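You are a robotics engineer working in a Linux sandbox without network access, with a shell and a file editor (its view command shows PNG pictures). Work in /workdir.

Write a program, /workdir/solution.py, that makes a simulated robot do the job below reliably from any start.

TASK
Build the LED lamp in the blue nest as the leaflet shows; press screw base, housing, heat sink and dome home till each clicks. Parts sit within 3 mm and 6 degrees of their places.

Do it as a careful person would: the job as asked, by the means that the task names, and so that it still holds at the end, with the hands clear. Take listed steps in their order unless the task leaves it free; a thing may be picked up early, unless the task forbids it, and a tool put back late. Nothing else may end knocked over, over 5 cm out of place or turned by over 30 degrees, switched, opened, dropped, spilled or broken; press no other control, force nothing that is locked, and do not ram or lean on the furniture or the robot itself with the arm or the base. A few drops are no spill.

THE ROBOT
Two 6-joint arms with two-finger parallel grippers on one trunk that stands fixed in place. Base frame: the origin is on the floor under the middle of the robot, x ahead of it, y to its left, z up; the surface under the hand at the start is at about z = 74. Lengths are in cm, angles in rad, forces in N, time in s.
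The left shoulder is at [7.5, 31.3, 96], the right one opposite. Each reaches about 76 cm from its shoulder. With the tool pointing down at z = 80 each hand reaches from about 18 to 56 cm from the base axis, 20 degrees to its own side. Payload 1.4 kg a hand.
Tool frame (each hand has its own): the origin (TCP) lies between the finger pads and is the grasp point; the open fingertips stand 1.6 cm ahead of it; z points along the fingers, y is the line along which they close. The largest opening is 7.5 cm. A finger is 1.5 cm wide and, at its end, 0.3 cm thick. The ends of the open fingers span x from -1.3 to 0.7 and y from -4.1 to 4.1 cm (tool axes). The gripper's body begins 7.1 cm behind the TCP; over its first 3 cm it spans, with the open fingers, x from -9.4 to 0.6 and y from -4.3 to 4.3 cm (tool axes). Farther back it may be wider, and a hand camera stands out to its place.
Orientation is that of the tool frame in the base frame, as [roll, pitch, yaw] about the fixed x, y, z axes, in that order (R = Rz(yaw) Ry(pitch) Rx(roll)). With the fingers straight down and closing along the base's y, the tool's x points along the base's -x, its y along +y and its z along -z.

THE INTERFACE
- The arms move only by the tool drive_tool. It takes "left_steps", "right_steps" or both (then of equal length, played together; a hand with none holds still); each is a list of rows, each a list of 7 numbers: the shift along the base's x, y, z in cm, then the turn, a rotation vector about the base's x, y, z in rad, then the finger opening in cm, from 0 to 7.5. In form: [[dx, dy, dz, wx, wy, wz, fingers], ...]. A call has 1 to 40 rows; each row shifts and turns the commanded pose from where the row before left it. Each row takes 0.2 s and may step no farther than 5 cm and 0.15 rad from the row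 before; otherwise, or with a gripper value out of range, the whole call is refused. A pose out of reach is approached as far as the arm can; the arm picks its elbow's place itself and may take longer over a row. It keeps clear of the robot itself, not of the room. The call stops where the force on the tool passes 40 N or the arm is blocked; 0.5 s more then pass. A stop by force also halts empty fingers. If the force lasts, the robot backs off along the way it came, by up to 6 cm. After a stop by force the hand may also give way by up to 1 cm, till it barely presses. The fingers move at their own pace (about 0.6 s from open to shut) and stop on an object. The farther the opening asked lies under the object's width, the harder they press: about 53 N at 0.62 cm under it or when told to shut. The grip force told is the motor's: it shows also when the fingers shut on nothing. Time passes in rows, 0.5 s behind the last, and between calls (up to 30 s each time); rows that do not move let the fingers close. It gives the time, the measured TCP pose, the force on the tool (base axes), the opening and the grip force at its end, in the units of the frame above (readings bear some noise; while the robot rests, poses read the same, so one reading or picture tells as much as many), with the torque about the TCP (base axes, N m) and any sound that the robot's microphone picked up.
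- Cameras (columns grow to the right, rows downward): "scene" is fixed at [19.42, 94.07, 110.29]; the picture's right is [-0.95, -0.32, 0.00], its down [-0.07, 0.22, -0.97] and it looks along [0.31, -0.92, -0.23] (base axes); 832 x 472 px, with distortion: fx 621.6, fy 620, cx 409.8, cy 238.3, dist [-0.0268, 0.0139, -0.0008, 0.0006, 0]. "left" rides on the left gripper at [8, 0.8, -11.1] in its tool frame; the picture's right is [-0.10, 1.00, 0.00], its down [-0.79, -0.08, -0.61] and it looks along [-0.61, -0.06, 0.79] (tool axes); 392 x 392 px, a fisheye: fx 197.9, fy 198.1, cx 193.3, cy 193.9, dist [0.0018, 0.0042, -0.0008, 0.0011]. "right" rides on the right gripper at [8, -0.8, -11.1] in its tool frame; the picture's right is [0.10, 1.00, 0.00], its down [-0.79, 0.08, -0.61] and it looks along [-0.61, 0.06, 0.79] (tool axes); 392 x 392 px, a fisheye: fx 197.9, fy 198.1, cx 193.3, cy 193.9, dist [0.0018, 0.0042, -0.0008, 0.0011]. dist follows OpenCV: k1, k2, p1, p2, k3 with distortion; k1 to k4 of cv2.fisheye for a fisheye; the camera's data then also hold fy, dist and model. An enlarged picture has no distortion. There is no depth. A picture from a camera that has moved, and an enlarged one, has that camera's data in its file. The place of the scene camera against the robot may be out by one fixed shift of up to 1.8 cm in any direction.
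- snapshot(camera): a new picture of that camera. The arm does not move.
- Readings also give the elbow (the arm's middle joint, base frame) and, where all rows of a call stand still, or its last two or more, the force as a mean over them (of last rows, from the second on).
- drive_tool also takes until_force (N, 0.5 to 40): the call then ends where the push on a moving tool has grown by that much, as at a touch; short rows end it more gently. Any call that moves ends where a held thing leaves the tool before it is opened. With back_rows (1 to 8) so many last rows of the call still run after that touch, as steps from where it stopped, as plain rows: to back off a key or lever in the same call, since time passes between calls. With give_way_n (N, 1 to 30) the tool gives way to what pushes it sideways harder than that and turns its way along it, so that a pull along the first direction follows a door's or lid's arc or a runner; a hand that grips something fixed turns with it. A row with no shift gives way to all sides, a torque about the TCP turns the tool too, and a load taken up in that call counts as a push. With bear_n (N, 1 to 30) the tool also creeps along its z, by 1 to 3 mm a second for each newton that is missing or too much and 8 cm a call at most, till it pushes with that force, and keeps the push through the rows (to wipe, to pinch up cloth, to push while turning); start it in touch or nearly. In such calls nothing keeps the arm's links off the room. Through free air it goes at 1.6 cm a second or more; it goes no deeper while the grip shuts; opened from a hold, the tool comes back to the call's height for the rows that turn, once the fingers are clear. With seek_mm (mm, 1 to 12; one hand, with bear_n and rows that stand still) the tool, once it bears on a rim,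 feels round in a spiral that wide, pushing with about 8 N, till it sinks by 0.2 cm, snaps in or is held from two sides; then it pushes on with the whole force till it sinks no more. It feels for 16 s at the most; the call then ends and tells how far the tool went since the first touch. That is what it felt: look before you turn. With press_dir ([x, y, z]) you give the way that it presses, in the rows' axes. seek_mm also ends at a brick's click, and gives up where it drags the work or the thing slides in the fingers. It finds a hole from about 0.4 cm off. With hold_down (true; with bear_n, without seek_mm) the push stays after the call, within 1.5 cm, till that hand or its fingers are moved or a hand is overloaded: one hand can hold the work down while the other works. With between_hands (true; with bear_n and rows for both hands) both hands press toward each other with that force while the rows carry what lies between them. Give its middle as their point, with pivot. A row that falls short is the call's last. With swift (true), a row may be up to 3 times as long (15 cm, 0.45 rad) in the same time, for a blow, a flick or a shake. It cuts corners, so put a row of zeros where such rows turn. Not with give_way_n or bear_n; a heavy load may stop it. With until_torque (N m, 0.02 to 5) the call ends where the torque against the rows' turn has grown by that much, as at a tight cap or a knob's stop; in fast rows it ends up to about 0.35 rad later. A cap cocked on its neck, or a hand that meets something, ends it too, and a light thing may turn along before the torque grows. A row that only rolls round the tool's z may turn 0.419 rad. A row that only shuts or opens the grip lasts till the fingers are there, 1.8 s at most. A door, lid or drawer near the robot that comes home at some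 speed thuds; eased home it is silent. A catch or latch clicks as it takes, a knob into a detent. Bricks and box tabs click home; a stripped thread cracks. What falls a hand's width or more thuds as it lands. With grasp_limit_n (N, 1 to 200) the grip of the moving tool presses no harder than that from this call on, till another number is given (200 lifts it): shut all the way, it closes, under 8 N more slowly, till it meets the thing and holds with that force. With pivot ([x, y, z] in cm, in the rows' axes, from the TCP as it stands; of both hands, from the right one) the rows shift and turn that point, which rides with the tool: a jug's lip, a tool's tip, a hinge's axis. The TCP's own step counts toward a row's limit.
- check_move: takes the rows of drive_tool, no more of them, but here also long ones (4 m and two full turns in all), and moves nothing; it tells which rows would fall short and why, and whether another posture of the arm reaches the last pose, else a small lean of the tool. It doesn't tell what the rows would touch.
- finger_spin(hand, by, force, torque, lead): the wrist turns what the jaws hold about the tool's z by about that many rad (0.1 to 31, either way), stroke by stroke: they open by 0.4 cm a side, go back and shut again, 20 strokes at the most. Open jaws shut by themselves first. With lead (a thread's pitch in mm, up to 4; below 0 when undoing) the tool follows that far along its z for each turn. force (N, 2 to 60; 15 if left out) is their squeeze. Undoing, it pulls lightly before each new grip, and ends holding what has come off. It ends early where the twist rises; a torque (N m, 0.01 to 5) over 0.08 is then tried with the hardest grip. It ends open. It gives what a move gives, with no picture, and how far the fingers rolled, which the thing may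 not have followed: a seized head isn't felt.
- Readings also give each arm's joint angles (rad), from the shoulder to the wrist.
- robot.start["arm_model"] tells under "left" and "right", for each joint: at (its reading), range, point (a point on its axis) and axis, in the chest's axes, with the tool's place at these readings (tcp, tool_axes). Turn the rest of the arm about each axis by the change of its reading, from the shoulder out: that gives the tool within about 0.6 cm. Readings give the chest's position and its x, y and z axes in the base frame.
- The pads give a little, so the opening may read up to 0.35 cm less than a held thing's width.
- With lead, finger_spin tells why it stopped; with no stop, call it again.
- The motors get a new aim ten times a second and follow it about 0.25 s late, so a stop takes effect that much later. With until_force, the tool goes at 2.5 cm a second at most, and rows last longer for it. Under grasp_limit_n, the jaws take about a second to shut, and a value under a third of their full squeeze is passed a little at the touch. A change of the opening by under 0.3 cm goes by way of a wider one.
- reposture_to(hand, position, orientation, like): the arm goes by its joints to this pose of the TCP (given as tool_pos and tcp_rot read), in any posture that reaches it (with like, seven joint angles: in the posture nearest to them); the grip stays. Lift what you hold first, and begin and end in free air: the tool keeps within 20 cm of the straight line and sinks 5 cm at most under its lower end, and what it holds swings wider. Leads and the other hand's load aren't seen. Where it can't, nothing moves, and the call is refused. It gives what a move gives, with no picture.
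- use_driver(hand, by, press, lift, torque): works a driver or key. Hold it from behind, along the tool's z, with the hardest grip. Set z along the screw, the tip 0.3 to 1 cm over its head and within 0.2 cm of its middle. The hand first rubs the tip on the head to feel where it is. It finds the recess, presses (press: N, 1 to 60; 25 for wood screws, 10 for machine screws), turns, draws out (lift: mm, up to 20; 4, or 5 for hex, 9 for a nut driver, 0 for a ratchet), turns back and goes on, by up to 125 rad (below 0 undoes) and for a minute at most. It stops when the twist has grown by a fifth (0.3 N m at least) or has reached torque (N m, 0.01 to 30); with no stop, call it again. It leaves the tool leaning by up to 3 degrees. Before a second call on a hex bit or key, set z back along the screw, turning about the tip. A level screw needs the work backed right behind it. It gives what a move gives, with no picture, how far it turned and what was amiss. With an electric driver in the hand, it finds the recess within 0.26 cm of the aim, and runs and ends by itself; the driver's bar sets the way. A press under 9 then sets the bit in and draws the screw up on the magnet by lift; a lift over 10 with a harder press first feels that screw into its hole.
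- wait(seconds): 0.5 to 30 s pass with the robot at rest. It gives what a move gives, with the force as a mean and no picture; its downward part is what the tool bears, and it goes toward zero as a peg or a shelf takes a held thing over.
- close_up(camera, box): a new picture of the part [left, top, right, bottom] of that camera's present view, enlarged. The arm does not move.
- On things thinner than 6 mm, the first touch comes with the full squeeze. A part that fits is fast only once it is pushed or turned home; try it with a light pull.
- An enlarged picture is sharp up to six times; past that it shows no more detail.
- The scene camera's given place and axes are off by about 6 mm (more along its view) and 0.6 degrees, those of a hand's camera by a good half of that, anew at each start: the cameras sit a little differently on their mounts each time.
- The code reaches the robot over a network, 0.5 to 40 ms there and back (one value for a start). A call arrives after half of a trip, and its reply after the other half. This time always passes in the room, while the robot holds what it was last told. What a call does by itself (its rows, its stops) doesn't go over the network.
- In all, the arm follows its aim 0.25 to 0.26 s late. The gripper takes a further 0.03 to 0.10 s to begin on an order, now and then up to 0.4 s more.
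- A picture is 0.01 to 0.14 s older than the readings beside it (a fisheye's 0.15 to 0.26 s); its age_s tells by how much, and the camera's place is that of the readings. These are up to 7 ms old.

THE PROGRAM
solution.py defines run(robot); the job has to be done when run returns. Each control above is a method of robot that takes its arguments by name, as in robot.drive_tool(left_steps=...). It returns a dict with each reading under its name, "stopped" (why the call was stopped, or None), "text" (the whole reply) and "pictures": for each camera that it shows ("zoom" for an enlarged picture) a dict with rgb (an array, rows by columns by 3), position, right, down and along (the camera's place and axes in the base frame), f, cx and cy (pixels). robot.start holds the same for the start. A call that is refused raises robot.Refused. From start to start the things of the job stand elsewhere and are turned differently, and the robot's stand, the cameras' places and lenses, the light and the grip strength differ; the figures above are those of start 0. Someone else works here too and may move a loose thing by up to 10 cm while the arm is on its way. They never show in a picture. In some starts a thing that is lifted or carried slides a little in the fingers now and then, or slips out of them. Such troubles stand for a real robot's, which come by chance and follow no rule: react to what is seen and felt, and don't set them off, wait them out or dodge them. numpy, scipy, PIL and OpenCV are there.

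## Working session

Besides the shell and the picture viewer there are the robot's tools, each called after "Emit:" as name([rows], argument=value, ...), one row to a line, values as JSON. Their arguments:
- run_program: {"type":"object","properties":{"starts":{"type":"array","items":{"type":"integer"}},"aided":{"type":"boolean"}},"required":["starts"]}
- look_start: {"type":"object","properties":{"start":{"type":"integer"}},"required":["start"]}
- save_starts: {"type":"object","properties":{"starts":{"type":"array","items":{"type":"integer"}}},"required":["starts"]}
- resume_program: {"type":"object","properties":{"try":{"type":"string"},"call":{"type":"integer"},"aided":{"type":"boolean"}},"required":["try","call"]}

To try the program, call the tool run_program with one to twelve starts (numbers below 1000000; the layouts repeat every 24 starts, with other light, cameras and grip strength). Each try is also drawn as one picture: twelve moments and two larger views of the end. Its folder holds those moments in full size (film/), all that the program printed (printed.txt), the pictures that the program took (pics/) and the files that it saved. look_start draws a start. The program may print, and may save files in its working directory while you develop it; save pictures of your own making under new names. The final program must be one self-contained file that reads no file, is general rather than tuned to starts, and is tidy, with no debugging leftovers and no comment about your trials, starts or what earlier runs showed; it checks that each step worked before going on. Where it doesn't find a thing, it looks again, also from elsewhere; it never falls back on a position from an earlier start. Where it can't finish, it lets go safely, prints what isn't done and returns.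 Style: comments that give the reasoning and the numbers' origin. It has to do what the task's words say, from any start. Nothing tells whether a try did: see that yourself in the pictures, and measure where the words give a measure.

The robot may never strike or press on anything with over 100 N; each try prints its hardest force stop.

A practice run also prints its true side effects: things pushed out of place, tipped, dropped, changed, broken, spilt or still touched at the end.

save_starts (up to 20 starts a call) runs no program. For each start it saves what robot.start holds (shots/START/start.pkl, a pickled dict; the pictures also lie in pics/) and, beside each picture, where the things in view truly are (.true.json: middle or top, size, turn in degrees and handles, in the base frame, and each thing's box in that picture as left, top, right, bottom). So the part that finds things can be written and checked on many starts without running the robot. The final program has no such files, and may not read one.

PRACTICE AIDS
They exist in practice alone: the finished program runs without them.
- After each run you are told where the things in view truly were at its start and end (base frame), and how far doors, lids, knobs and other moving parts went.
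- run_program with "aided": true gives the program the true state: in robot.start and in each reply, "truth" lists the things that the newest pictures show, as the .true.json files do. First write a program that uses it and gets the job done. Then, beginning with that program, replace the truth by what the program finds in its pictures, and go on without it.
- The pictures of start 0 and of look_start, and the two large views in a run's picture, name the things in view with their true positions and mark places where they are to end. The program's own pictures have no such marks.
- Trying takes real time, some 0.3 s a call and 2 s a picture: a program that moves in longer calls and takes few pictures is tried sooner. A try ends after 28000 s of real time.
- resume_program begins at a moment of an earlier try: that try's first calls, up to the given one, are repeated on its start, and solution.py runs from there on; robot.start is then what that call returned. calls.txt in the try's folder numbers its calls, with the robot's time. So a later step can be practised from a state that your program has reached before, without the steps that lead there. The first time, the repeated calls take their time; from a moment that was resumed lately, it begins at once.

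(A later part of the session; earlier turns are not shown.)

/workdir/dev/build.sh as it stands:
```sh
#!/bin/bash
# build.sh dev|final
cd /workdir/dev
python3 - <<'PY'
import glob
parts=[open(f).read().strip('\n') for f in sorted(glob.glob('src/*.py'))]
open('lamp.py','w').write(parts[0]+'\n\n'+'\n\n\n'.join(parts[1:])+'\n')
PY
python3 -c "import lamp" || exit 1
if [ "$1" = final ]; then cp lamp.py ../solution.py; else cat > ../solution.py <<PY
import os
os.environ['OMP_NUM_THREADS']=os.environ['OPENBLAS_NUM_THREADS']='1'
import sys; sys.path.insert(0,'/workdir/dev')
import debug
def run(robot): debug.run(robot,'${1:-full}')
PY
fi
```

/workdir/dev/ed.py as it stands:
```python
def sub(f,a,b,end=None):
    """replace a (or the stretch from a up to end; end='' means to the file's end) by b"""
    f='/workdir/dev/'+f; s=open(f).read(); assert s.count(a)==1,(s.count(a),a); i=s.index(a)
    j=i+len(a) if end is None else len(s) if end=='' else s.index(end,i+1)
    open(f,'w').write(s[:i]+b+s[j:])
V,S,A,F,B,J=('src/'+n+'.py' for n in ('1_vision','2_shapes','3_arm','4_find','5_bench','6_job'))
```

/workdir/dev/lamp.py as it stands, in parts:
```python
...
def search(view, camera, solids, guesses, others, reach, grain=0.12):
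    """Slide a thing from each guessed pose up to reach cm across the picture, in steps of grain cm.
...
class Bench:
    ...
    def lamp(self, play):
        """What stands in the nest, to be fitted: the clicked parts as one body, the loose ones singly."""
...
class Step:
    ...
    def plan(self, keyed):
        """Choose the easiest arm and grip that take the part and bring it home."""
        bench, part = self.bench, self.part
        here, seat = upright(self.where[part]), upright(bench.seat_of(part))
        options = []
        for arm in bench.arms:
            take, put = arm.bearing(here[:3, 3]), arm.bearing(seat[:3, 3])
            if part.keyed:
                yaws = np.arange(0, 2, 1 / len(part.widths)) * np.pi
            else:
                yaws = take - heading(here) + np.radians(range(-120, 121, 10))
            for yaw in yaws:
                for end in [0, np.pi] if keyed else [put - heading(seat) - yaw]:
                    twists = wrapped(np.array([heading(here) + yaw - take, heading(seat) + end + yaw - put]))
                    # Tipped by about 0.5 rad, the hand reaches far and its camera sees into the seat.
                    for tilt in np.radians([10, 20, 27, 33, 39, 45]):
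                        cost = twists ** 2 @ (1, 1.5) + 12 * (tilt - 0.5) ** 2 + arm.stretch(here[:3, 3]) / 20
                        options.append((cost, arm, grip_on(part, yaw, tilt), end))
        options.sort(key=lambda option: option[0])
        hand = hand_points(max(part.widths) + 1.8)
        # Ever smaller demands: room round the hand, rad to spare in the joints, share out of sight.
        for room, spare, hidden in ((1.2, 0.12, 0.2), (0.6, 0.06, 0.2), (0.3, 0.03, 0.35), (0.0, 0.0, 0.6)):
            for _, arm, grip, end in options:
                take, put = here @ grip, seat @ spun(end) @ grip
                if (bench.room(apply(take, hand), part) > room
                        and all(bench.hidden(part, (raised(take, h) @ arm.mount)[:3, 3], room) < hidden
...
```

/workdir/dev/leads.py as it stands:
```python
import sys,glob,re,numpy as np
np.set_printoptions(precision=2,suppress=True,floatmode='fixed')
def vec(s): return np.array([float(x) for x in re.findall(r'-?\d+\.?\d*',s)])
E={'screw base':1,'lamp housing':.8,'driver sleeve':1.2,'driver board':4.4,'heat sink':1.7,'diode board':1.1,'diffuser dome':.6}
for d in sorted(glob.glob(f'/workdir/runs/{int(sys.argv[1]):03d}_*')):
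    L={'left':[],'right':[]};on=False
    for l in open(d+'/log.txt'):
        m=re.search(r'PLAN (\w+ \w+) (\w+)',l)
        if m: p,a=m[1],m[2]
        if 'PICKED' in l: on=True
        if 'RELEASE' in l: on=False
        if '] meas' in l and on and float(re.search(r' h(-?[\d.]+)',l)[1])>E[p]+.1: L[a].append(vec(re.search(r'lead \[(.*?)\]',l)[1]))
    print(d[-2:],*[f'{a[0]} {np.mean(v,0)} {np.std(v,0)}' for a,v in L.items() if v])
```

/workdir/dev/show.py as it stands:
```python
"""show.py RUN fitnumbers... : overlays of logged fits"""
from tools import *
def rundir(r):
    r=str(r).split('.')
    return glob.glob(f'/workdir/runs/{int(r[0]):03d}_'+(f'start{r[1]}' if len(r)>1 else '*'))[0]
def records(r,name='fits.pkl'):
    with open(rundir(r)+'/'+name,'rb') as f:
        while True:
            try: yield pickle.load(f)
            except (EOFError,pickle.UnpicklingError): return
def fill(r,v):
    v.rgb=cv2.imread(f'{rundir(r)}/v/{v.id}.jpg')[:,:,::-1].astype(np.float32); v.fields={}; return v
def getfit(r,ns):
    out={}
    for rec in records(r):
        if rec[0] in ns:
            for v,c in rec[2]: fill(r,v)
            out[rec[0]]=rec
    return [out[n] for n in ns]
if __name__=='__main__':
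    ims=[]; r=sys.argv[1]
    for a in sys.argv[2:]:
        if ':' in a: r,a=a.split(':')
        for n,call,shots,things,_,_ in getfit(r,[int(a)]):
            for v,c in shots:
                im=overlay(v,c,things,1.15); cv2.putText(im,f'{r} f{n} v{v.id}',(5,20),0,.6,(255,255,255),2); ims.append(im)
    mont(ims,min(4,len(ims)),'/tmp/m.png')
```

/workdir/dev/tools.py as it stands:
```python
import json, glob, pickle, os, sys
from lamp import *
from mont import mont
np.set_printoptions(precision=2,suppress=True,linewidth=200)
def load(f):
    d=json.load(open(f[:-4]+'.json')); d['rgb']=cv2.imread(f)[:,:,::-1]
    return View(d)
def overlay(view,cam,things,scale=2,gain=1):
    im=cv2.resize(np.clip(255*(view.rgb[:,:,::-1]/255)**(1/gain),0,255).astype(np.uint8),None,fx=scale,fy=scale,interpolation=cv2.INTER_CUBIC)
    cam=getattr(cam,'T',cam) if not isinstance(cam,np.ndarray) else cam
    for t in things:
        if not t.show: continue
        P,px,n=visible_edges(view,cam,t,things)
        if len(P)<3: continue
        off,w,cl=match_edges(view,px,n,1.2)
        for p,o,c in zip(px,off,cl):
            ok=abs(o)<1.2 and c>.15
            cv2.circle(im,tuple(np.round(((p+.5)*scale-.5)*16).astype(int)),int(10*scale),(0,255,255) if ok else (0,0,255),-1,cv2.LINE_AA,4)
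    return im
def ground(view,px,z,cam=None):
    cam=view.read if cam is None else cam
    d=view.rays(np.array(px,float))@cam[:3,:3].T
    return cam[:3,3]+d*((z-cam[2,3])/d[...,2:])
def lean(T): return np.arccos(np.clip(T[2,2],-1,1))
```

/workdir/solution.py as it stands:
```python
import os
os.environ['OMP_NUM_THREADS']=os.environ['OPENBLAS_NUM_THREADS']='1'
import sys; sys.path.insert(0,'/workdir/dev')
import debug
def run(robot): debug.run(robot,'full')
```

View /tmp/m.png

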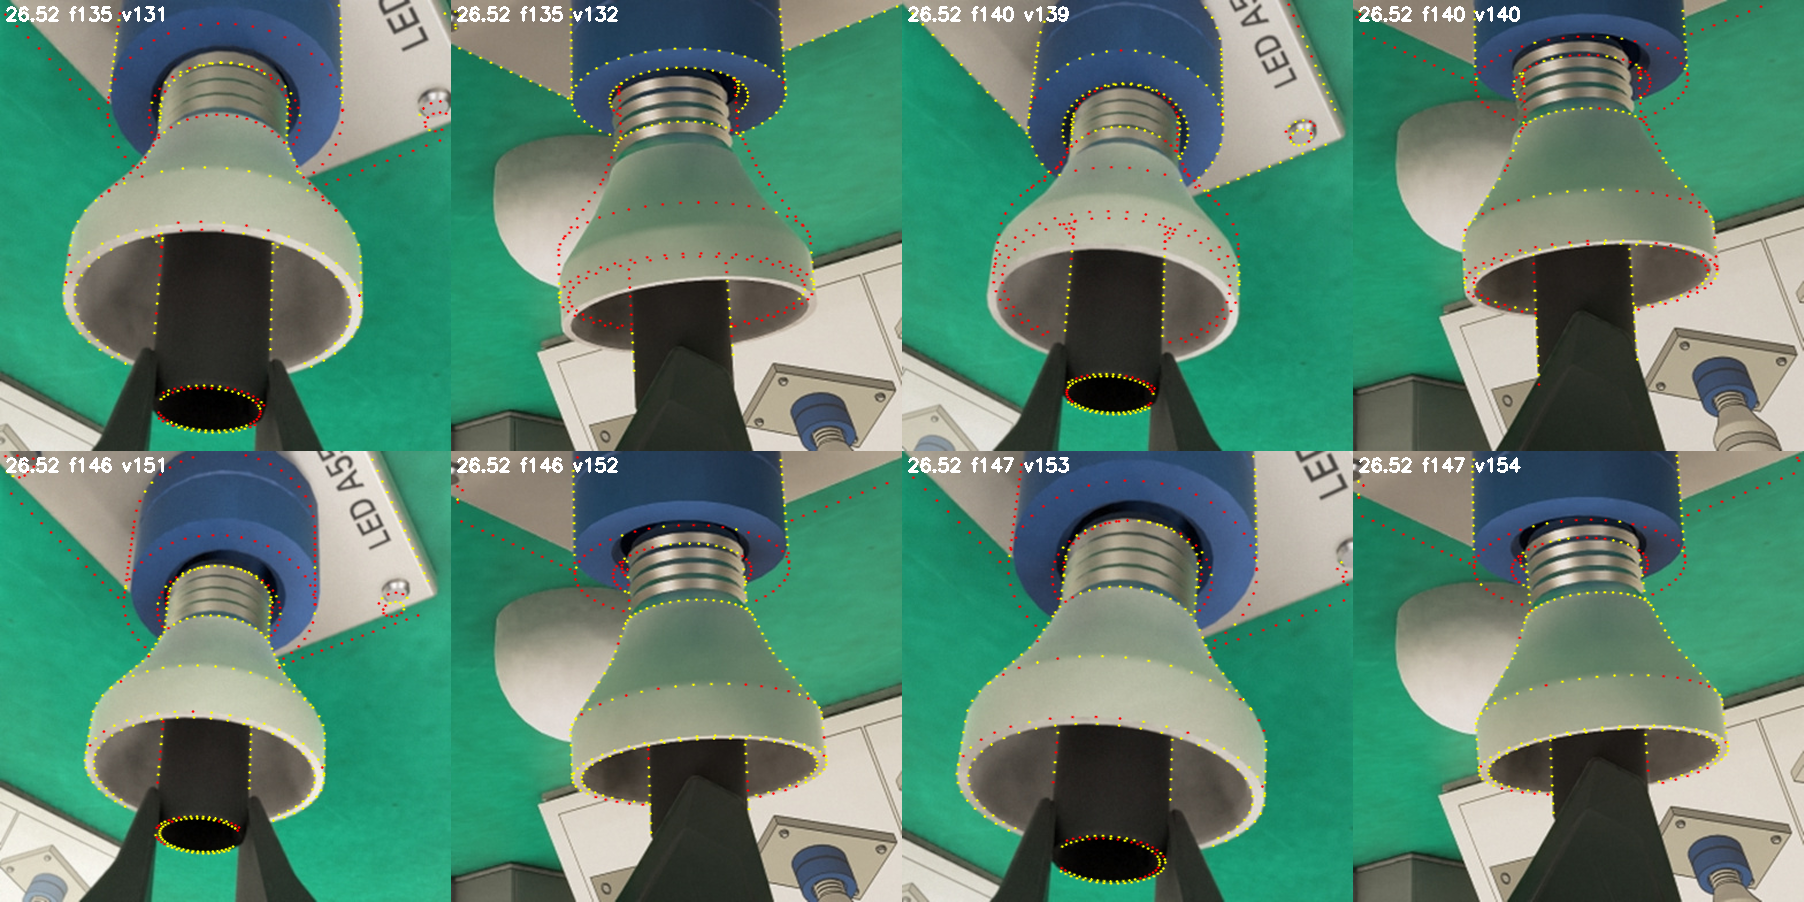

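```bash
cd /workdir/dev && python3 - <<'E'
from ed import *
sub(J,'''            if part.keyed:
                yaws =''','''            # The farther an arm is stretched, the coarser it moves; that counts most at the lamp.
            stretch = (arm.stretch(here[:3, 3]) + 1.5 * arm.stretch(seat[:3, 3])) / 20
            if part.keyed:
                yaws =''')
sub(J,'''+ arm.stretch(here[:3, 3]) / 20
''','''+ stretch
''')
E
./build.sh full
```

```text
(no output)
```

Emit:
run_program(starts=[72,73,74,75,76,77,78,79,80,81,82,83], aided=true)

```text
start 72: the program ran to its end; ended at 549 s after 526 calls; force stops 0; side effects: none; picture: runs/027_start72/film.png
truly, at the start (base frame, cm): driver sleeve middle [56.1, 6.1, 76.2], turned -142.0 degrees; driver board middle [52.2, 27.2, 77.7], turned -110.0 degrees; diode board middle [53.9, 32.1, 76.3], turned -110.0 degrees; screw base middle [32.2, 14.1, 75.3], turned 134.0 degrees; lamp housing middle [46.1, 13.4, 76.1], turned 85.0 degrees; heat sink middle [37.6, -4.6, 75.0], turned -111.0 degrees; diffuser dome middle [44.8, -16.3, 75.9], turned -89.0 degrees; parts holder middle [52.2, 27.2, 75.0], turned -110.0 degrees
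truly, at the end (base frame, cm): driver sleeve middle [51.0, 5.0, 81.0], turned -85.0 degrees; screw base middle [51.0, 5.0, 77.3], turned 139.0 degrees; lamp housing middle [51.0, 5.0, 79.9], turned 82.0 degrees; heat sink middle [51.0, 5.0, 82.5], turned -90.0 degrees; diffuser dome middle [51.0, 5.0, 84.8], turned -69.0 degrees; parts holder middle [52.2, 27.2, 75.0], turned -110.0 degrees
The lamp is built; all four catches hold.
real 794s cpu 47s done 7

start 73: the program ran to its end; ended at 496 s after 479 calls; force stops 0; side effects: none; picture: runs/027_start73/film.png
truly, at the start (base frame, cm): driver sleeve middle [33.8, -28.3, 76.2], turned -19.0 degrees; driver board middle [48.8, 15.6, 77.7], turned -103.0 degrees; diode board middle [49.9, 20.7, 76.3], turned -103.0 degrees; screw base middle [26.4, 16.2, 75.3], turned 82.0 degrees; lamp housing middle [47.0, -25.2, 76.1], turned 115.0 degrees; heat sink middle [33.7, 2.6, 75.0], turned -5.0 degrees; diffuser dome middle [26.7, -9.1, 75.9], turned -170.0 degrees; parts holder middle [48.8, 15.6, 75.0], turned -103.0 degrees; leaflet middle [69.2, -6.5, 87.3], turned -98.0 degrees
truly, at the end (base frame, cm): driver sleeve middle [46.0, -5.1, 81.0], turned 87.0 degrees; driver board middle [46.0, -5.1, 81.7], turned -92.0 degrees; diode board middle [46.1, -5.1, 84.1], turned -92.0 degrees; screw base middle [46.0, -5.0, 77.3], turned 105.0 degrees; lamp housing middle [46.0, -5.0, 79.9], turned 140.0 degrees; heat sink middle [46.0, -5.0, 82.5], turned -23.0 degrees; diffuser dome middle [46.0, -5.0, 84.8], turned 156.0 degrees; parts holder middle [48.8, 15.6, 75.0], turned -103.0 degrees
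The lamp is built; all four catches hold.
real 720s cpu 43s done 7

start 74: the program ran to its end; ended at 927 s after 1185 calls; force stops 0; side effects: none; picture: runs/027_start74/film.png
truly, at the start (base frame, cm): driver sleeve middle [58.6, 6.5, 76.2], turned 54.0 degrees; driver board middle [49.7, 23.1, 77.7], turned -98.0 degrees; diode board middle [50.4, 28.2, 76.3], turned -98.0 degrees; screw base middle [40.1, -7.2, 75.3], turned 163.0 degrees; lamp housing middle [46.1, -15.8, 76.1], turned 50.0 degrees; heat sink middle [31.4, -3.4, 75.0], turned 56.0 degrees; diffuser dome middle [37.8, 8.3, 75.9], turned -123.0 degrees; parts holder middle [49.7, 23.1, 75.0], turned -98.0 degrees
truly, at the end (base frame, cm): driver sleeve middle [46.0, 0.0, 81.0], turned 87.0 degrees; driver board middle [45.9, 0.0, 81.7], turned -93.0 degrees; diode board middle [46.0, 0.0, 84.1], turned -96.0 degrees; screw base middle [46.0, 0.0, 77.3], turned 132.0 degrees; lamp housing middle [46.0, 0.0, 79.9], turned 64.0 degrees; heat sink middle [46.0, 0.0, 82.5], turned 46.0 degrees; diffuser dome middle [46.0, 0.0, 84.8], turned -127.0 degrees; parts holder middle [49.6, 23.1, 75.0], turned -98.0 degrees
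Trouble: the screw base is not where it was seen.
Not home: lamp housing.
real 1500s cpu 128s done 7

start 75: the program ran to its end; ended at 550 s after 560 calls; force stops 0; side effects: none; picture: runs/027_start75/film.png
truly, at the start (base frame, cm): driver sleeve middle [29.4, -26.7, 76.2], turned 151.0 degrees; driver board middle [53.1, 12.6, 77.7], turned -123.0 degrees; diode board middle [55.9, 17.0, 76.3], turned -123.0 degrees; screw base middle [42.0, 8.7, 75.3], turned 168.0 degrees; lamp housing middle [45.4, -18.2, 76.1], turned 97.0 degrees; heat sink middle [36.6, -14.7, 75.0], turned 82.0 degrees; diffuser dome middle [53.7, -23.0, 75.9], turned 177.0 degrees; parts holder middle [53.1, 12.6, 75.0], turned -123.0 degrees
truly, at the end (base frame, cm): driver sleeve middle [46.0, -5.0, 81.0], turned 88.0 degrees; driver board middle [46.0, -5.1, 81.7], turned 88.0 degrees; diode board middle [46.0, -5.1, 84.1], turned -93.0 degrees; screw base middle [46.0, -5.0, 77.3], turned 142.0 degrees; lamp housing middle [46.0, -5.0, 79.9], turned 107.0 degrees; heat sink middle [46.0, -5.0, 82.5], turned 82.0 degrees; diffuser dome middle [46.0, -5.0, 84.8], turned -162.0 degrees; parts holder middle [53.1, 12.7, 75.0], turned -123.0 degrees
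Trouble: the screw base is not where it was seen.
The lamp is built; all four catches hold.
real 792s cpu 53s done 7

start 76: the program ran to its end; ended at 566 s after 560 calls; force stops 0; side effects: none; picture: runs/027_start76/film.png
truly, at the start (base frame, cm): driver sleeve middle [52.2, -5.6, 76.2], turned -127.0 degrees; driver board middle [45.6, 32.3, 77.7], turned -101.0 degrees; diode board middle [46.6, 37.4, 76.3], turned -101.0 degrees; screw base middle [64.2, 6.4, 75.3], turned -175.0 degrees; lamp housing middle [40.6, 12.1, 76.1], turned 91.0 degrees; heat sink middle [38.6, -13.6, 75.0], turned 59.0 degrees; diffuser dome middle [57.7, 6.1, 75.9], turned 18.0 degrees; parts holder middle [45.6, 32.3, 75.0], turned -101.0 degrees
truly, at the end (base frame, cm): driver sleeve middle [51.1, 10.0, 81.0], turned -88.0 degrees; screw base middle [51.0, 10.0, 77.3], turned -177.0 degrees; lamp housing middle [51.0, 10.0, 79.9], turned 92.0 degrees; heat sink middle [51.0, 10.0, 82.5], turned 71.0 degrees; diffuser dome middle [51.0, 10.0, 84.8], turned 13.0 degrees; parts holder middle [45.6, 32.3, 75.0], turned -101.0 degrees
The lamp is built; all four catches hold.
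real 809s cpu 47s done 7

start 77: the program ran to its end; ended at 482 s after 467 calls; force stops 0; side effects: none; picture: runs/027_start77/film.png
truly, at the start (base frame, cm): driver sleeve middle [57.8, 4.6, 76.2], turned 119.0 degrees; driver board middle [49.2, 25.3, 77.7], turned -99.0 degrees; diode board middle [50.1, 30.4, 76.3], turned -99.0 degrees; screw base middle [31.0, 2.5, 75.3], turned 7.0 degrees; lamp housing middle [46.6, -9.8, 76.1], turned 3.0 degrees; heat sink middle [30.4, -8.6, 75.0], turned 0.0 degrees; diffuser dome middle [34.4, 9.5, 75.9], turned 63.0 degrees; parts holder middle [49.2, 25.3, 75.0], turned -99.0 degrees
truly, at the end (base frame, cm): driver sleeve middle [46.0, 5.0, 81.0], turned 87.0 degrees; driver board middle [46.0, 4.9, 81.7], turned 87.0 degrees; diode board middle [46.0, 4.9, 84.1], turned -94.0 degrees; screw base middle [46.0, 5.0, 77.3], turned 19.0 degrees; lamp housing middle [46.0, 5.0, 79.9], turned 14.0 degrees; heat sink middle [46.0, 5.0, 82.5], turned -4.0 degrees; diffuser dome middle [46.0, 5.0, 84.8], turned 64.0 degrees; parts holder middle [49.2, 25.3, 75.0], turned -99.0 degrees
The lamp is built; all four catches hold.
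real 682s cpu 41s done 7

start 78: the program ran to its end; ended at 869 s after 835 calls; force stops 0; side effects: none; picture: runs/027_start78/film.png
truly, at the start (base frame, cm): driver sleeve middle [48.7, -17.2, 76.2], turned 99.0 degrees; driver board middle [38.4, 24.4, 77.7], turned -63.0 degrees; diode board middle [36.1, 29.0, 76.3], turned -63.0 degrees; screw base middle [54.0, 1.4, 75.3], turned -164.0 degrees; lamp housing middle [62.9, 16.5, 76.1], turned 38.0 degrees; heat sink middle [38.0, 8.3, 75.0], turned -52.0 degrees; diffuser dome middle [62.1, -1.7, 75.9], turned -120.0 degrees; parts holder middle [38.4, 24.4, 75.0], turned -63.0 degrees
truly, at the end (base frame, cm): driver sleeve middle [51.1, 10.0, 81.0], turned 107.0 degrees; driver board middle [51.1, 10.1, 81.7], turned -73.0 degrees; diode board middle [51.0, 10.0, 84.1], turned -73.0 degrees; screw base middle [51.0, 10.0, 77.3], turned -130.0 degrees; lamp housing middle [51.0, 10.0, 79.9], turned 44.0 degrees; heat sink middle [51.0, 10.0, 82.5], turned -21.0 degrees; diffuser dome middle [51.0, 10.0, 84.8], turned -107.0 degrees; parts holder middle [38.4, 24.4, 75.0], turned -63.0 degrees
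The lamp is built; all four catches hold.
real 1131s cpu 61s done 7

start 79: the program ran to its end; ended at 516 s after 511 calls; force stops 0; side effects: none; picture: runs/027_start79/film.png
truly, at the start (base frame, cm): driver sleeve middle [39.8, 11.0, 76.2], turned -155.0 degrees; driver board middle [54.0, 19.7, 77.7], turned -118.0 degrees; diode board middle [56.4, 24.3, 76.3], turned -118.0 degrees; screw base middle [54.2, -20.7, 75.3], turned -148.0 degrees; lamp housing middle [40.1, -24.2, 76.1], turned -67.0 degrees; heat sink middle [46.2, -13.0, 75.0], turned -129.0 degrees; diffuser dome middle [30.8, 2.6, 75.9], turned -105.0 degrees
truly, at the end (base frame, cm): driver sleeve middle [46.1, 0.0, 81.0], turned -92.0 degrees; driver board middle [46.0, 0.1, 81.7], turned 88.0 degrees; diode board middle [46.1, 0.0, 84.1], turned -92.0 degrees; screw base middle [46.0, 0.0, 77.3], turned -123.0 degrees; lamp housing middle [46.0, 0.0, 79.9], turned -41.0 degrees; heat sink middle [46.0, 0.0, 82.5], turned -117.0 degrees; diffuser dome middle [46.0, 0.0, 84.8], turned -95.0 degrees; parts holder middle [53.9, 19.7, 75.0], turned -119.0 degrees
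The lamp is built; all four catches hold.
real 778s cpu 47s done 7

start 80: the program ran to its end; ended at 614 s after 614 calls; force stops 0; side effects: none; picture: runs/027_start80/film.png
truly, at the start (base frame, cm): driver sleeve middle [55.2, 3.8, 76.2], turned -13.0 degrees; driver board middle [49.0, 24.4, 77.7], turned -90.0 degrees; diode board middle [49.0, 29.6, 76.3], turned -90.0 degrees; screw base middle [56.4, 24.3, 75.3], turned 88.0 degrees; lamp housing middle [34.6, -8.5, 76.1], turned 50.0 degrees; heat sink middle [54.0, -17.3, 75.0], turned -99.0 degrees; diffuser dome middle [47.6, -8.5, 75.9], turned 100.0 degrees; parts holder middle [49.0, 24.4, 75.0], turned -90.0 degrees
truly, at the end (base frame, cm): driver sleeve middle [46.0, 4.9, 81.0], turned -91.0 degrees; driver board middle [46.0, 5.0, 81.7], turned -91.0 degrees; diode board middle [45.9, 5.0, 84.1], turned -91.0 degrees; screw base middle [46.0, 5.0, 77.3], turned 63.0 degrees; lamp housing middle [46.0, 5.0, 79.9], turned 53.0 degrees; heat sink middle [46.0, 5.0, 82.5], turned -81.0 degrees; diffuser dome middle [46.0, 5.0, 84.8], turned 113.0 degrees; parts holder middle [49.0, 24.4, 75.0], turned -90.0 degrees
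Trouble: the right arm was stopped: stopped in row 5 (right hand): the held thing left the tool; the commanded pose is now the measured one.
Trouble: the heat sink has slipped out of the fingers.
Trouble: the right arm was stopped: stopped in row 10 (right hand): the held thing left the tool; the commanded pose is now the measured one.
Trouble: the heat sink has slipped out of the fingers.
The lamp is built; all four catches hold.
real 884s cpu 55s done 7

start 81: the program ran to its end; ended at 528 s after 496 calls; force stops 0; side effects: none; picture: runs/027_start81/film.png
truly, at the start (base frame, cm): driver sleeve middle [39.5, -11.9, 76.2], turned 34.0 degrees; driver board middle [40.2, 6.4, 77.7], turned -107.0 degrees; diode board middle [41.8, 11.4, 76.3], turned -107.0 degrees; screw base middle [32.1, -10.9, 75.3], turned 55.0 degrees; lamp housing middle [56.1, 9.2, 76.1], turned -43.0 degrees; heat sink middle [49.9, -20.7, 75.0], turned -103.0 degrees; diffuser dome middle [51.2, -38.0, 75.9], turned 152.0 degrees; parts holder middle [40.2, 6.4, 75.0], turned -107.0 degrees
truly, at the end (base frame, cm): driver sleeve middle [51.0, -5.0, 81.0], turned 89.0 degrees; driver board middle [51.0, -4.9, 81.7], turned -91.0 degrees; diode board middle [51.1, -4.9, 84.1], turned -90.0 degrees; screw base middle [51.0, -5.0, 77.3], turned 43.0 degrees; lamp housing middle [51.0, -5.0, 79.9], turned -61.0 degrees; heat sink middle [51.0, -5.0, 82.5], turned -89.0 degrees; diffuser dome middle [51.0, -5.0, 84.8], turned -171.0 degrees; parts holder middle [40.2, 6.4, 75.0], turned -107.0 degrees
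The lamp is built; all four catches hold.
real 749s cpu 44s done 7

start 82: the program ran to its end; ended at 518 s after 531 calls; force stops 0; side effects: none; picture: runs/027_start82/film.png
truly, at the start (base frame, cm): driver sleeve middle [45.5, -9.9, 76.2], turned 47.0 degrees; driver board middle [43.7, 21.7, 77.7], turned -119.0 degrees; diode board middle [46.2, 26.3, 76.3], turned -119.0 degrees; screw base middle [63.1, 7.5, 75.3], turned -155.0 degrees; lamp housing middle [63.2, -1.8, 76.1], turned 23.0 degrees; heat sink middle [34.4, -18.7, 75.0], turned -59.0 degrees; diffuser dome middle [44.3, -17.4, 75.9], turned 97.0 degrees; parts holder middle [43.7, 21.7, 75.0], turned -119.0 degrees
truly, at the end (base frame, cm): driver sleeve middle [51.0, 0.0, 81.0], turned 95.0 degrees; driver board middle [51.1, 0.1, 81.7], turned 95.0 degrees; diode board middle [51.0, 0.1, 84.1], turned -86.0 degrees; screw base middle [51.0, 0.0, 77.3], turned -164.0 degrees; lamp housing middle [51.0, 0.0, 79.9], turned 34.0 degrees; heat sink middle [51.0, 0.0, 82.5], turned -45.0 degrees; diffuser dome middle [51.0, 0.0, 84.8], turned 116.0 degrees; parts holder middle [43.7, 21.7, 75.0], turned -119.0 degrees
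The lamp is built; all four catches hold.
real 801s cpu 49s done 7

start 83: the program ran to its end; ended at 647 s after 648 calls; force stops 0; side effects: none; picture: runs/027_start83/film.png
truly, at the start (base frame, cm): driver sleeve middle [53.2, -33.8, 76.2], turned -72.0 degrees; driver board middle [35.1, 15.6, 77.7], turned -57.0 degrees; diode board middle [32.2, 19.9, 76.3], turned -57.0 degrees; screw base middle [31.0, -16.4, 75.3], turned -35.0 degrees; lamp housing middle [54.1, -25.9, 76.1], turned 111.0 degrees; heat sink middle [53.2, 6.9, 75.0], turned 127.0 degrees; diffuser dome middle [54.8, -11.8, 75.9], turned -88.0 degrees; parts holder middle [35.1, 15.6, 75.0], turned -57.0 degrees
truly, at the end (base frame, cm): driver sleeve middle [46.0, -5.0, 81.0], turned -101.0 degrees; diode board middle [46.1, -5.1, 84.1], turned -101.0 degrees; screw base middle [46.0, -5.0, 77.3], turned -43.0 degrees; lamp housing middle [46.0, -5.0, 79.9], turned 126.0 degrees; heat sink middle [46.0, -5.0, 82.5], turned 126.0 degrees; diffuser dome middle [46.0, -5.0, 84.8], turned -80.0 degrees; parts holder middle [35.1, 15.5, 75.0], turned -57.0 degrees
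Trouble: the screw base is not where it was seen.
Trouble: the right arm was stopped: stopped in row 5 (right hand): the held thing left the tool; the commanded pose is now the measured one.
Trouble: the heat sink has slipped out of the fingers.
The lamp is built; all four catches hold.
real 888s cpu 64s done 7
```

```bash
cd /workdir/dev && python3 summ.py 27; python3 leads.py 27
```

```text
72 bas 8/8; hou 13x2/7P off0.11; sle 11/7; boa 6/14n off0.11; sin 6/11; dio 6/8; dom 5/10 off0.10; press
73 bas 7/8; hou 7/9P; sle 9/9; boa 7/15 jump0.35; sin 9/9; dio 6/6 off0.16; dom 6/9; press
74 <20 T>; bas 6/10; hou 7/7; sle 9x2/9; boa 6/15 off0.18; sin!407 9/29Pn; sin!503 0/29n; sin!593 0/27n; sin!692 0/30n; sin!823 0/40nn L3; sin 0/27nP; dio 7/42; dom 6/10n off0.12; press
75 <21 T>; bas!96 6/11P off0.13; bas 0x2/11; hou 11/9P off0.12; sle 11/8; boa 9/13 off0.13; sin 6/11; dio 6/9 off0.10; dom 8/8; press
76 bas 7/8; hou 24x3/7P; sle 9/9; boa 6/13nn off0.21; sin 7/10n; dio 7/10; dom 11/12; press
77 bas 8/8; hou 6/7P; sle 7/9; boa 5/15 off0.11; sin 7/10; dio 6/8; dom 6/8; press
78 bas 11x2/11; hou 4/11P off0.11; sle 10x2/12; boa 8/18nn off0.14; sin 7/11; dio 6/8; dom 8/23 off0.10 L3; press!; press!; press!; press
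79 bas 7/7n; hou 6/9P; sle 14x2/9; boa 11x2/15; sin 8/12; dio 5/7n off0.10; dom 5/8; press
80 bas 10/19P; hou 7/6P; sle 21x3/8; boa 7/13n; <341 STOP>; <341 T>; <343 T>; <382 STOP>; <382 T>; <384 T>; sin 25x4/13; dio 4/5; dom 5/9 off0.10; press
81 bas 5/9; hou 7/9P off0.13; sle 10/8; boa 6/12n off0.15; sin 6/11; dio 5/11 off0.18; dom 7/9; press
82 bas 9/9; hou 6/10P; sle 12/10n off0.11; boa 9/16nn off0.16; sin 5/15; dio 6/10 off0.14; dom 7/9; press
83 <23 T>; bas 7/11 L5; hou 10/10P jump0.31; sle 10/7; boa 14x2/13n off0.14; <372 STOP>; <372 T>; <373 STOP>; <374 T>; sin 30x4/10; dio 5/8n off0.16; dom 12/9 off0.12; press
72 l [-0.02 -0.01 -0.20] [0.09 0.15 0.31] r [ 0.15  0.20 -0.22] [0.11 0.12 0.40]
73 l [ 0.12 -0.07 -0.26] [0.08 0.13 0.17] r [-0.01 -0.10 -0.25] [0.08 0.13 0.21]
74 l [ 0.01 -0.23 -0.04] [0.07 0.10 0.30] r [-0.04  0.10 -0.20] [0.10 0.14 0.27]
75 l [-0.08  0.08 -0.17] [0.06 0.14 0.27] r [-0.02 -0.12 -0.34] [0.10 0.10 0.18]
76 l [ 0.07 -0.05 -0.30] [0.14 0.18 0.28] r [ 0.03 -0.15 -0.20] [0.10 0.17 0.04]
77 l [ 0.12  0.04 -0.24] [0.06 0.17 0.20] r [ 0.11 -0.02 -0.14] [0.10 0.11 0.32]
78 l [-0.01  0.21 -0.40] [0.08 0.16 0.28] r [ 0.13 -0.03 -0.18] [0.09 0.16 0.29]
79 l [ 0.06  0.10 -0.32] [0.09 0.13 0.21] r [ 0.08  0.07 -0.35] [0.14 0.14 0.17]
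80 l [ 0.09  0.10 -0.20] [0.14 0.09 0.22] r [ 0.12  0.13 -0.22] [0.09 0.13 0.35]
81 l [ 0.09  0.05 -0.01] [0.12 0.14 0.37] r [ 0.03 -0.20 -0.38] [0.05 0.12 0.20]
82 l [0.04 0.04 0.01] [0.10 0.14 0.38] r [ 0.06 -0.15 -0.28] [0.07 0.18 0.25]
83 l [ 0.04 -0.01 -0.25] [0.08 0.08 0.13] r [ 0.03  0.11 -0.26] [0.13 0.12 0.24]
```

```bash
cd /workdir/dev && grep -E "heard|INSPECT|PRESS|PICKED" ../runs/027_start74/log.txt | sed -E 's/REPLY drive_tool None//; s/ off\[.*TRUE/ T/' | cut -c1-90; grep -E "^\[(3[0-9][0-9]|40[0-9]) " ../runs/027_start74/log.txt | grep -E "meas|heard|RELE" | sed -E 's/ [0-9]+s\]/]/; s/\[ /[/g; s/ +/ /g; s/,//g; s/\.0\b//g; s/([^0-9])0\./\1./g; s/ f[0-9]+ .*TRUE/ T/; s/ yaw.*//; s/ F \[[^]]*\]//' | cut -c1-150 | tail -32
```

```text
[54 64s] PICKED screw base 2.47 38.0
[85 90s]  ['heard: snap'] ['heard']
[94 96s] INSPECT screw base True T [46.0, 0.0] z76.0 tilt0 yaw135.0
[114 118s] PICKED lamp housing 5.28 38.5
[136 138s]  ['heard: snap'] ['heard']
[145 144s] INSPECT lamp housing True T [46.0, 0.0] z77.8 tilt0 yaw67.0
[172 177s] PICKED driver sleeve 1.94 24.4
[209 208s] INSPECT driver sleeve True T [46.0, 0.0] z78.8 tilt0 yaw86.0
[227 236s] PICKED driver board 0.05 24.9
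[284 279s] INSPECT driver board True T [46.1, -0.1] z78.8 tilt0 yaw-89.0
[308 306s] PICKED heat sink 5.16 37.0
[345 336s]  ['heard: pop'] ['heard']
[407 371s] INSPECT heat sink False T [46.0, 0.0] z81.6 tilt0 yaw49.0
[503 429s] INSPECT heat sink False T [46.0, 0.0] z81.6 tilt0 yaw49.0
[593 485s] INSPECT heat sink False T [46.0, 0.0] z81.6 tilt0 yaw49.0
[692 544s] INSPECT heat sink False T [46.0, 0.0] z81.6 tilt0 yaw49.0
[823 618s] INSPECT heat sink False T [46.0, 0.0] z81.6 tilt0 yaw48.0
[901 664s]  ['heard: pop'] ['heard']
[904 666s]  ['heard: snap'] ['heard']
[913 672s] INSPECT heat sink True T [46.0, 0.0] z81.5 tilt0 yaw48.0
[934 700s] PICKED diode board 1.54 22.8
[1070 789s] INSPECT diode board True T [45.9, 0.0] z83.5 tilt0 yaw-93.0
[1088 812s] PICKED diffuser dome 5.38 39.3
[1121 838s]  ['heard: snap'] ['heard']
[1130 846s] INSPECT diffuser dome True T [46.0, 0.0] z83.0 tilt0 yaw-125.0
[1130 846s] PRESS 4.05
[1173 902s]  ['heard: snap'] ['heard']
[1181 916s] PRESSED 4.05 []
[316] meas [.60 1.05] h5.03 rot [-1 .5 -0] lead [-.01 -.01 -.15] held [.47 -.02 2.45] o5.16 L.1 T [45.9 1.2] z86.5 tilt1
[320] meas [.04 -.40] h3.81 rot [-.8 -.1 0] lead [.04 .05 .44] held [.49 -.02 2.42] o5.16 L.1 T [46.3 -.3] z85.3 tilt1
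[323] meas [.03 -.35] h2.76 rot [.2 .4 0] lead [.05 .28 .22] held [.49 -.01 2.42] o5.16 L.1 T [46.2 -.3] z84.2 tilt0
[326] meas [.01 -.00] h2.58 rot [-0 .5 -0] lead [.02 .26 -.18] held [.50 -.02 2.40] o5.16 L.1 T [46 0] z84.1 tilt1
[329] meas [.02 .04] h2.14 rot [-.3 .2 -0] lead [-.05 .24 -.36] held [.49 -.02 2.42] o5.16 L.1 T [46 0] z83.6 tilt0
[332] meas [.02 .04] h1.83 rot [-.3 .2 -0] lead [-.11 .22 -.40] held [.49 -.02 2.40] o5.16 L.1 T [46 0] z83.3 tilt1
[335] meas [-.07 .03] h1.32 rot [-.2 .2 -0] lead [.01 -.00 -.19] held [.49 -.02 2.42] o5.16 L.1 T [45.9 0] z82.8 tilt0
[338] meas [-.07 .02] h.62 rot [-.2 .3 -0] lead [-.05 .02 -.37] held [.49 -.03 2.42] o5.16 L.1 T [45.9 0] z82.1 tilt1
[341] meas [.03 .03] h.12 rot [.1 .4 0] lead [-.14 -.02 -.53] held [.49 -.02 2.41] o5.16 L.3 T [46 0] z81.6 tilt1
[344] meas [.04 .02] h.11 rot [0 .4 -0] lead [-.11 .01 -.81] held [.49 -.02 2.41] o5.16 L.4 T [46 0] z81.6 tilt1
[345] REPLY drive_tool None ['heard: pop'] ['heard']
[347] meas [.06 .01] h.08 rot [1.5 1.5 0] lead [-.36 .01 -1.13] held [.50 -.02 2.40] o5.16 L1.9 T [46.2 .2] z81.6 tilt1
[350] meas [.06 .01] h.09 rot [1.5 1.5 0] lead [-.51 -.00 -1.42] held [.50 -.02 2.41] o5.16 L2 T [46.2 .2] z81.5 tilt1
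[353] meas [.07 .01] h.08 rot [1.5 1.6 0] lead [-.63 -.01 -1.66] held [.49 -.02 2.41] o5.16 L1.9 T [46.2 .1] z81.5 tilt1
[356] meas [.06 .01] h.08 rot [1.5 1.5 0] lead [-.79 -.00 -1.95] held [.50 -.02 2.41] o5.16 L1.9 T [46.1 0] z81.5 tilt1
[359] meas [.00 -.00] h.01 rot [.2 .1 0] lead [-.66 -.04 -2.12] held [.50 -.02 2.41] o5.16 L.7 T [46.1 0] z81.4 tilt1
[362] meas [.00 -.00] h.01 rot [.2 .1 0] lead [-.67 -.06 -2.33] held [.50 -.02 2.40] o5.16 L.9 T [46.2 0] z81.4 tilt1
[367] meas [-.06 .02] h.22 rot [.4 -.6 -0] lead [-.18 .01 -.04] held [.47 -.03 2.45] o5.16 L1.4 T [46.1 0] z81.7 tilt1
[370] meas [.00 -.01] h.01 rot [.1 -.2 -0] lead [-.19 .11 .02] held [.50 -.02 2.41] o5.16 L.9 T [46.1 0] z81.4 tilt1
[373] meas [.00 -.01] h.01 rot [.1 -.1 -0] lead [-.17 .13 -.20] held [.50 -.02 2.41] o5.16 L.6 T [46.1 0] z81.5 tilt1
[376] meas [-.00 -.00] h.01 rot [.2 -.1 -0] lead [-.17 .11 -.75] held [.51 -.02 2.38] o5.16 L.6 T [46.1 0] z81.5 tilt1
[379] meas [.00 -.01] h.00 rot [.2 -0 0] lead [-.26 .08 -.99] held [.51 -.02 2.40] o5.16 L.8 T [46.2 0] z81.5 tilt1
[382] meas [.00 -.00] h.01 rot [.2 0 0] lead [-.19 .10 -1.15] held [.50 -.02 2.40] o5.16 L.8 T [46.2 0] z81.5 tilt1
[385] meas [.00 -.01] h.00 rot [.2 0 0] lead [-.25 .10 -1.40] held [.51 -.02 2.40] o5.16 L.9 T [46.2 0] z81.4 tilt1
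[388] meas [.00 -.00] h.01 rot [.2 0 0] lead [-.26 .12 -1.63] held [.50 -.02 2.40] o5.16 L.9 T [46.2 0] z81.4 tilt1
[391] meas [.00 -.00] h.01 rot [.3 0 0] lead [-.27 .09 -1.82] held [.50 -.02 2.40] o5.16 L.8 T [46.2 0] z81.4 tilt1
[394] meas [.00 -.01] h.01 rot [.2 0 0] lead [-.20 .10 -1.96] held [.51 -.02 2.40] o5.16 L.9 T [46.2 0] z81.4 tilt1
[397] meas [.00 -.01] h.00 rot [.2 0 0] lead [-.28 .06 -2.15] held [.51 -.02 2.39] o5.16 L.9 T [46.2 0] z81.4 tilt1
[400] meas [.00 -.00] h.00 rot [.2 0 0] lead [-.40 .20 -2.50] held [.52 -.02 2.39] o5.16 L1.1 T [46.2 0] z81.4 tilt1
[400] RELEASE heat sink
[407] meas [-.00 -.01] h.02 rot [.3 -.2 -0] lead [.04 .04 .27] held [1.76 -.00 5.04] o7.37 L.3 T [46 0] z81.6 tilt0
```

```bash
cd /workdir/dev && export OMP_NUM_THREADS=1; cat > zs.py <<'E'
from show import *
last=None
for n,call,shots,things,a,truth in records(sys.argv[1]):
    if int(sys.argv[2])<=call<=int(sys.argv[3]):
        s=' | '.join(f"{truth[k]['foot_top_z']} t{truth[k]['tilt']}" for k in ('screw base','lamp housing','heat sink'))
        if s!=last: print(call,s)
        last=s
E
python3 zs.py 27.74 335 410; python3 zs.py 27.74 885 915; echo; python3 zs.py 27.77 290 340;  grep -E "^\[(89[0-9]|90[0-9]) " ../runs/027_start74/log.txt | grep -E "meas|heard|RELE" | sed -E 's/ [0-9]+s\]/]/; s/\[ /[/g; s/ +/ /g; s/,//g; s/\.0\b//g; s/([^0-9])0\./\1./g; s/ f[0-9]+ .*TRUE/ T/; s/ yaw.*//' | cut -c1-150; sed -n 897,905p ../runs/027_start74/calls.txt
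```

```text
335 [76.0, 78.6] t0 | [77.8, 82.0] t0 | [82.8, 84.9] t0
338 [76.0, 78.6] t0 | [77.8, 82.0] t0 | [82.1, 84.2] t1
341 [76.0, 78.6] t0 | [77.8, 82.0] t0 | [81.6, 83.7] t1
347 [75.9, 78.6] t2 | [77.7, 82.1] t2 | [81.6, 83.6] t1
350 [75.9, 78.6] t2 | [77.7, 82.1] t2 | [81.5, 83.6] t1
356 [76.0, 78.6] t1 | [77.8, 82.0] t1 | [81.5, 83.5] t1
359 [75.9, 78.6] t1 | [77.7, 82.0] t1 | [81.4, 83.5] t1
365 [76.3, 78.9] t1 | [78.0, 82.4] t1 | [81.7, 83.9] t1
370 [76.0, 78.6] t1 | [77.7, 82.1] t1 | [81.4, 83.6] t1
373 [76.0, 78.6] t1 | [77.8, 82.0] t1 | [81.5, 83.6] t1
376 [76.0, 78.6] t1 | [77.8, 82.0] t1 | [81.5, 83.5] t1
379 [76.0, 78.6] t1 | [77.7, 82.0] t1 | [81.5, 83.5] t1
385 [75.9, 78.6] t1 | [77.7, 82.0] t1 | [81.4, 83.5] t1
405 [76.1, 78.7] t0 | [77.9, 82.1] t0 | [81.6, 83.6] t0
885 [75.9, 78.6] t1 | [77.7, 82.1] t1 | [81.4, 83.6] t1
888 [75.9, 78.6] t1 | [77.7, 82.0] t1 | [81.4, 83.5] t1
894 [75.9, 78.6] t1 | [77.7, 82.0] t1 | [81.5, 83.5] t1
897 [75.9, 78.6] t1 | [77.7, 82.0] t1 | [81.4, 83.5] t1
903 [75.9, 78.6] t2 | [77.7, 82.1] t2 | [81.5, 83.5] t1
906 [75.9, 78.6] t2 | [77.7, 82.1] t2 | [81.4, 83.6] t2
911 [76.0, 78.6] t0 | [77.8, 82.0] t0 | [81.5, 83.5] t0

291 [76.0, 78.6] t0 | [77.8, 82.0] t0 | [83.4, 85.4] t0
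294 [76.0, 78.6] t0 | [77.8, 82.0] t0 | [82.9, 84.9] t1
297 [76.0, 78.6] t0 | [77.8, 82.0] t0 | [82.2, 84.2] t0
300 [76.0, 78.6] t0 | [77.8, 82.0] t0 | [81.6, 83.7] t0
303 [76.0, 78.6] t1 | [77.8, 82.0] t1 | [81.5, 83.6] t1
308 [76.0, 78.6] t0 | [77.8, 82.0] t0 | [81.5, 83.5] t0
[891] meas [-.00 -.00] h.01 rot [.2 -.1 -0] lead [-.02 .21 -1.34] F [6 0 7] held [.65 -.00 2.17] o5.18 L1.2 T [46.2 .1] z81.4 tilt1
[894] meas [.00 -.00] h.01 rot [.2 -0 0] lead [.04 .20 -1.31] F [0 0 7] held [.65 -.01 2.17] o5.18 L.8 T [46.1 0] z81.5 tilt1
[897] meas [.00 -.00] h.01 rot [.2 -0 0] lead [-.04 .25 -1.79] F [-4 1 7] held [.66 -.01 2.16] o5.18 L1.1 T [46.2 .1] z81.4 tilt1
[900] meas [-.00 -.00] h.01 rot [.2 -0 0] lead [.00 .25 -1.56] F [0 1 6] held [.67 -.01 2.16] o5.18 L1.1 T [46.2 .1] z81.4 tilt1
[901] REPLY drive_tool None ['heard: pop'] ['heard']
[903] meas [.03 -.03] h.03 rot [.6 .6 0] lead [-.05 .23 -1.56] F [0 1 8] held [.67 -.01 2.16] o5.18 L1.5 T [46.2 .1] z81.5 tilt1
[904] REPLY drive_tool None ['heard: snap'] ['heard']
[906] meas [.01 -.00] h.00 rot [.1 -.1 -0] lead [-.16 .23 -1.73] F [-2 0 9] held [.70 -.01 2.14] o5.18 L1.9 T [46.2 .2] z81.4 tilt2
[906] RELEASE heat sink
897 661.7 s close_up
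898 663.0 s drive_tool
899 663.2 s close_up
900 663.3 s close_up
901 664.3 s drive_tool
902 664.6 s close_up
903 664.7 s close_up
904 665.7 s drive_tool
905 666.0 s close_up
```

```bash
cd /workdir/dev && cat > hs.py <<'E'
import sys,glob,re,collections
R=collections.defaultdict(list)
for d in sorted(glob.glob('/workdir/runs/02[5-9]_*')):
    hs=[];snap=False
    for l in open(d+'/log.txt'):
        m=re.search(r'PLAN (\w+ \w+)',l)
        if m: p=m[1];hs=[];snap=False
        if 'PRESS' in l: break
        if 'snap' in l: snap=True
        if '] meas' in l:
            h=float(re.search(r' h(-?[\d.]+)',l)[1]); z=float(re.search(r'lead \[.*?(\S+)\]',l)[1])
            if snap and hs: R[p].append(f'{hs[-1][0]*100:.0f}({-hs[-1][1]:.1f})>{h*100:.0f}'); snap=False
            hs.append((h,z))
for p,v in R.items(): print(p,*v)
E
python3 hs.py; grep -h "\] go " ../runs/027_*/log.txt | python3 -c "
import sys,re,numpy as np
A=np.array([[float(x) for x in re.findall(r'-?\d+\.\d+',l)] for l in sys.stdin]); print(len(A)); print(np.percentile(A[:,:6],[0,1,5,50,95,99,100],axis=0).round(2))"
```

```text
screw base 59(0.3)>1 19(0.3)>1 55(0.5)>1 55(0.1)>1 11(0.7)>1 63(0.4)>1 38(0.3)>1 10(0.7)>1 12(0.5)>1 9(0.7)>1 35(1.2)>2 70(0.1)>6 41(0.7)>1 10(0.8)>1 9(0.7)>0 57(0.4)>1 42(0.4)>1 53(0.2)>5 58(-0.2)>2 9(1.2)>1 10(1.2)>1 25(0.5)>5 10(0.7)>1 39(0.5)>3 48(0.5)>1 11(0.6)>2 9(0.9)>1 10(0.8)>0 36(0.2)>1
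lamp housing 20(0.3)>2 24(0.3)>-0 11(1.1)>-0 11(1.0)>2 10(0.8)>-0 11(1.0)>2 11(1.0)>-1 9(1.2)>0 8(0.9)>0 9(1.2)>-0 11(0.8)>-1 10(0.7)>0 13(0.8)>1 9(0.9)>2 42(0.2)>3 11(1.0)>1 9(0.7)>4 8(0.9)>2 10(0.9)>3 53(0.1)>7 11(1.0)>-0 8(1.1)>-1 9(0.9)>-0 61(0.2)>3 39(0.6)>1 9(1.2)>-1 11(1.2)>0
heat sink 9(1.1)>1 7(1.3)>0 11(0.8)>1 14(0.7)>2 10(1.1)>0 12(0.4)>1 11(0.8)>1 10(1.1)>1 9(1.2)>0 7(0.8)>0 8(1.1)>1 8(1.4)>1 9(1.5)>0 8(1.0)>0 7(1.0)>0 9(0.8)>2 3(1.6)>0 6(1.1)>0 13(0.7)>1 13(0.3)>1 10(0.8)>1 7(1.4)>0 8(1.4)>1 11(1.0)>1 9(1.8)>1 10(1.1)>1
diffuser dome 19(0.9)>6 18(0.8)>7 22(0.6)>7 16(0.7)>8 26(0.5)>9 15(1.1)>7 40(0.2)>8 13(1.0)>6 18(0.8)>6 14(1.7)>6 17(0.1)>6 18(0.9)>7 20(1.0)>7 17(0.7)>7 18(0.3)>6 32(0.0)>7 16(1.2)>7 37(0.4)>8 18(0.9)>8 18(0.7)>6 15(2.1)>7 33(0.2)>6 13(1.0)>7 20(0.6)>7 17(0.9)>7 17(1.2)>7
1202
[[-1.567e+01 -1.520e+00 -9.200e-01 -3.630e+00 -3.920e+00 -8.500e-01]
 [-3.300e-01 -4.000e-01 -7.100e-01 -7.100e-01 -1.240e+00 -6.300e-01]
 [-2.200e-01 -2.700e-01 -5.600e-01 -4.700e-01 -8.000e-01 -4.200e-01]
 [ 4.000e-02  0.000e+00 -4.000e-02 -1.000e-02 -1.400e-01  0.000e+00]
 [ 2.900e-01  2.600e-01  5.800e-01  4.400e-01  5.100e-01  5.000e-01]
 [ 4.100e-01  3.700e-01  7.400e-01  6.700e-01  7.800e-01  1.130e+00]
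 [ 2.310e+00  1.571e+01  4.080e+00  1.270e+00  7.130e+00  4.505e+01]]
```

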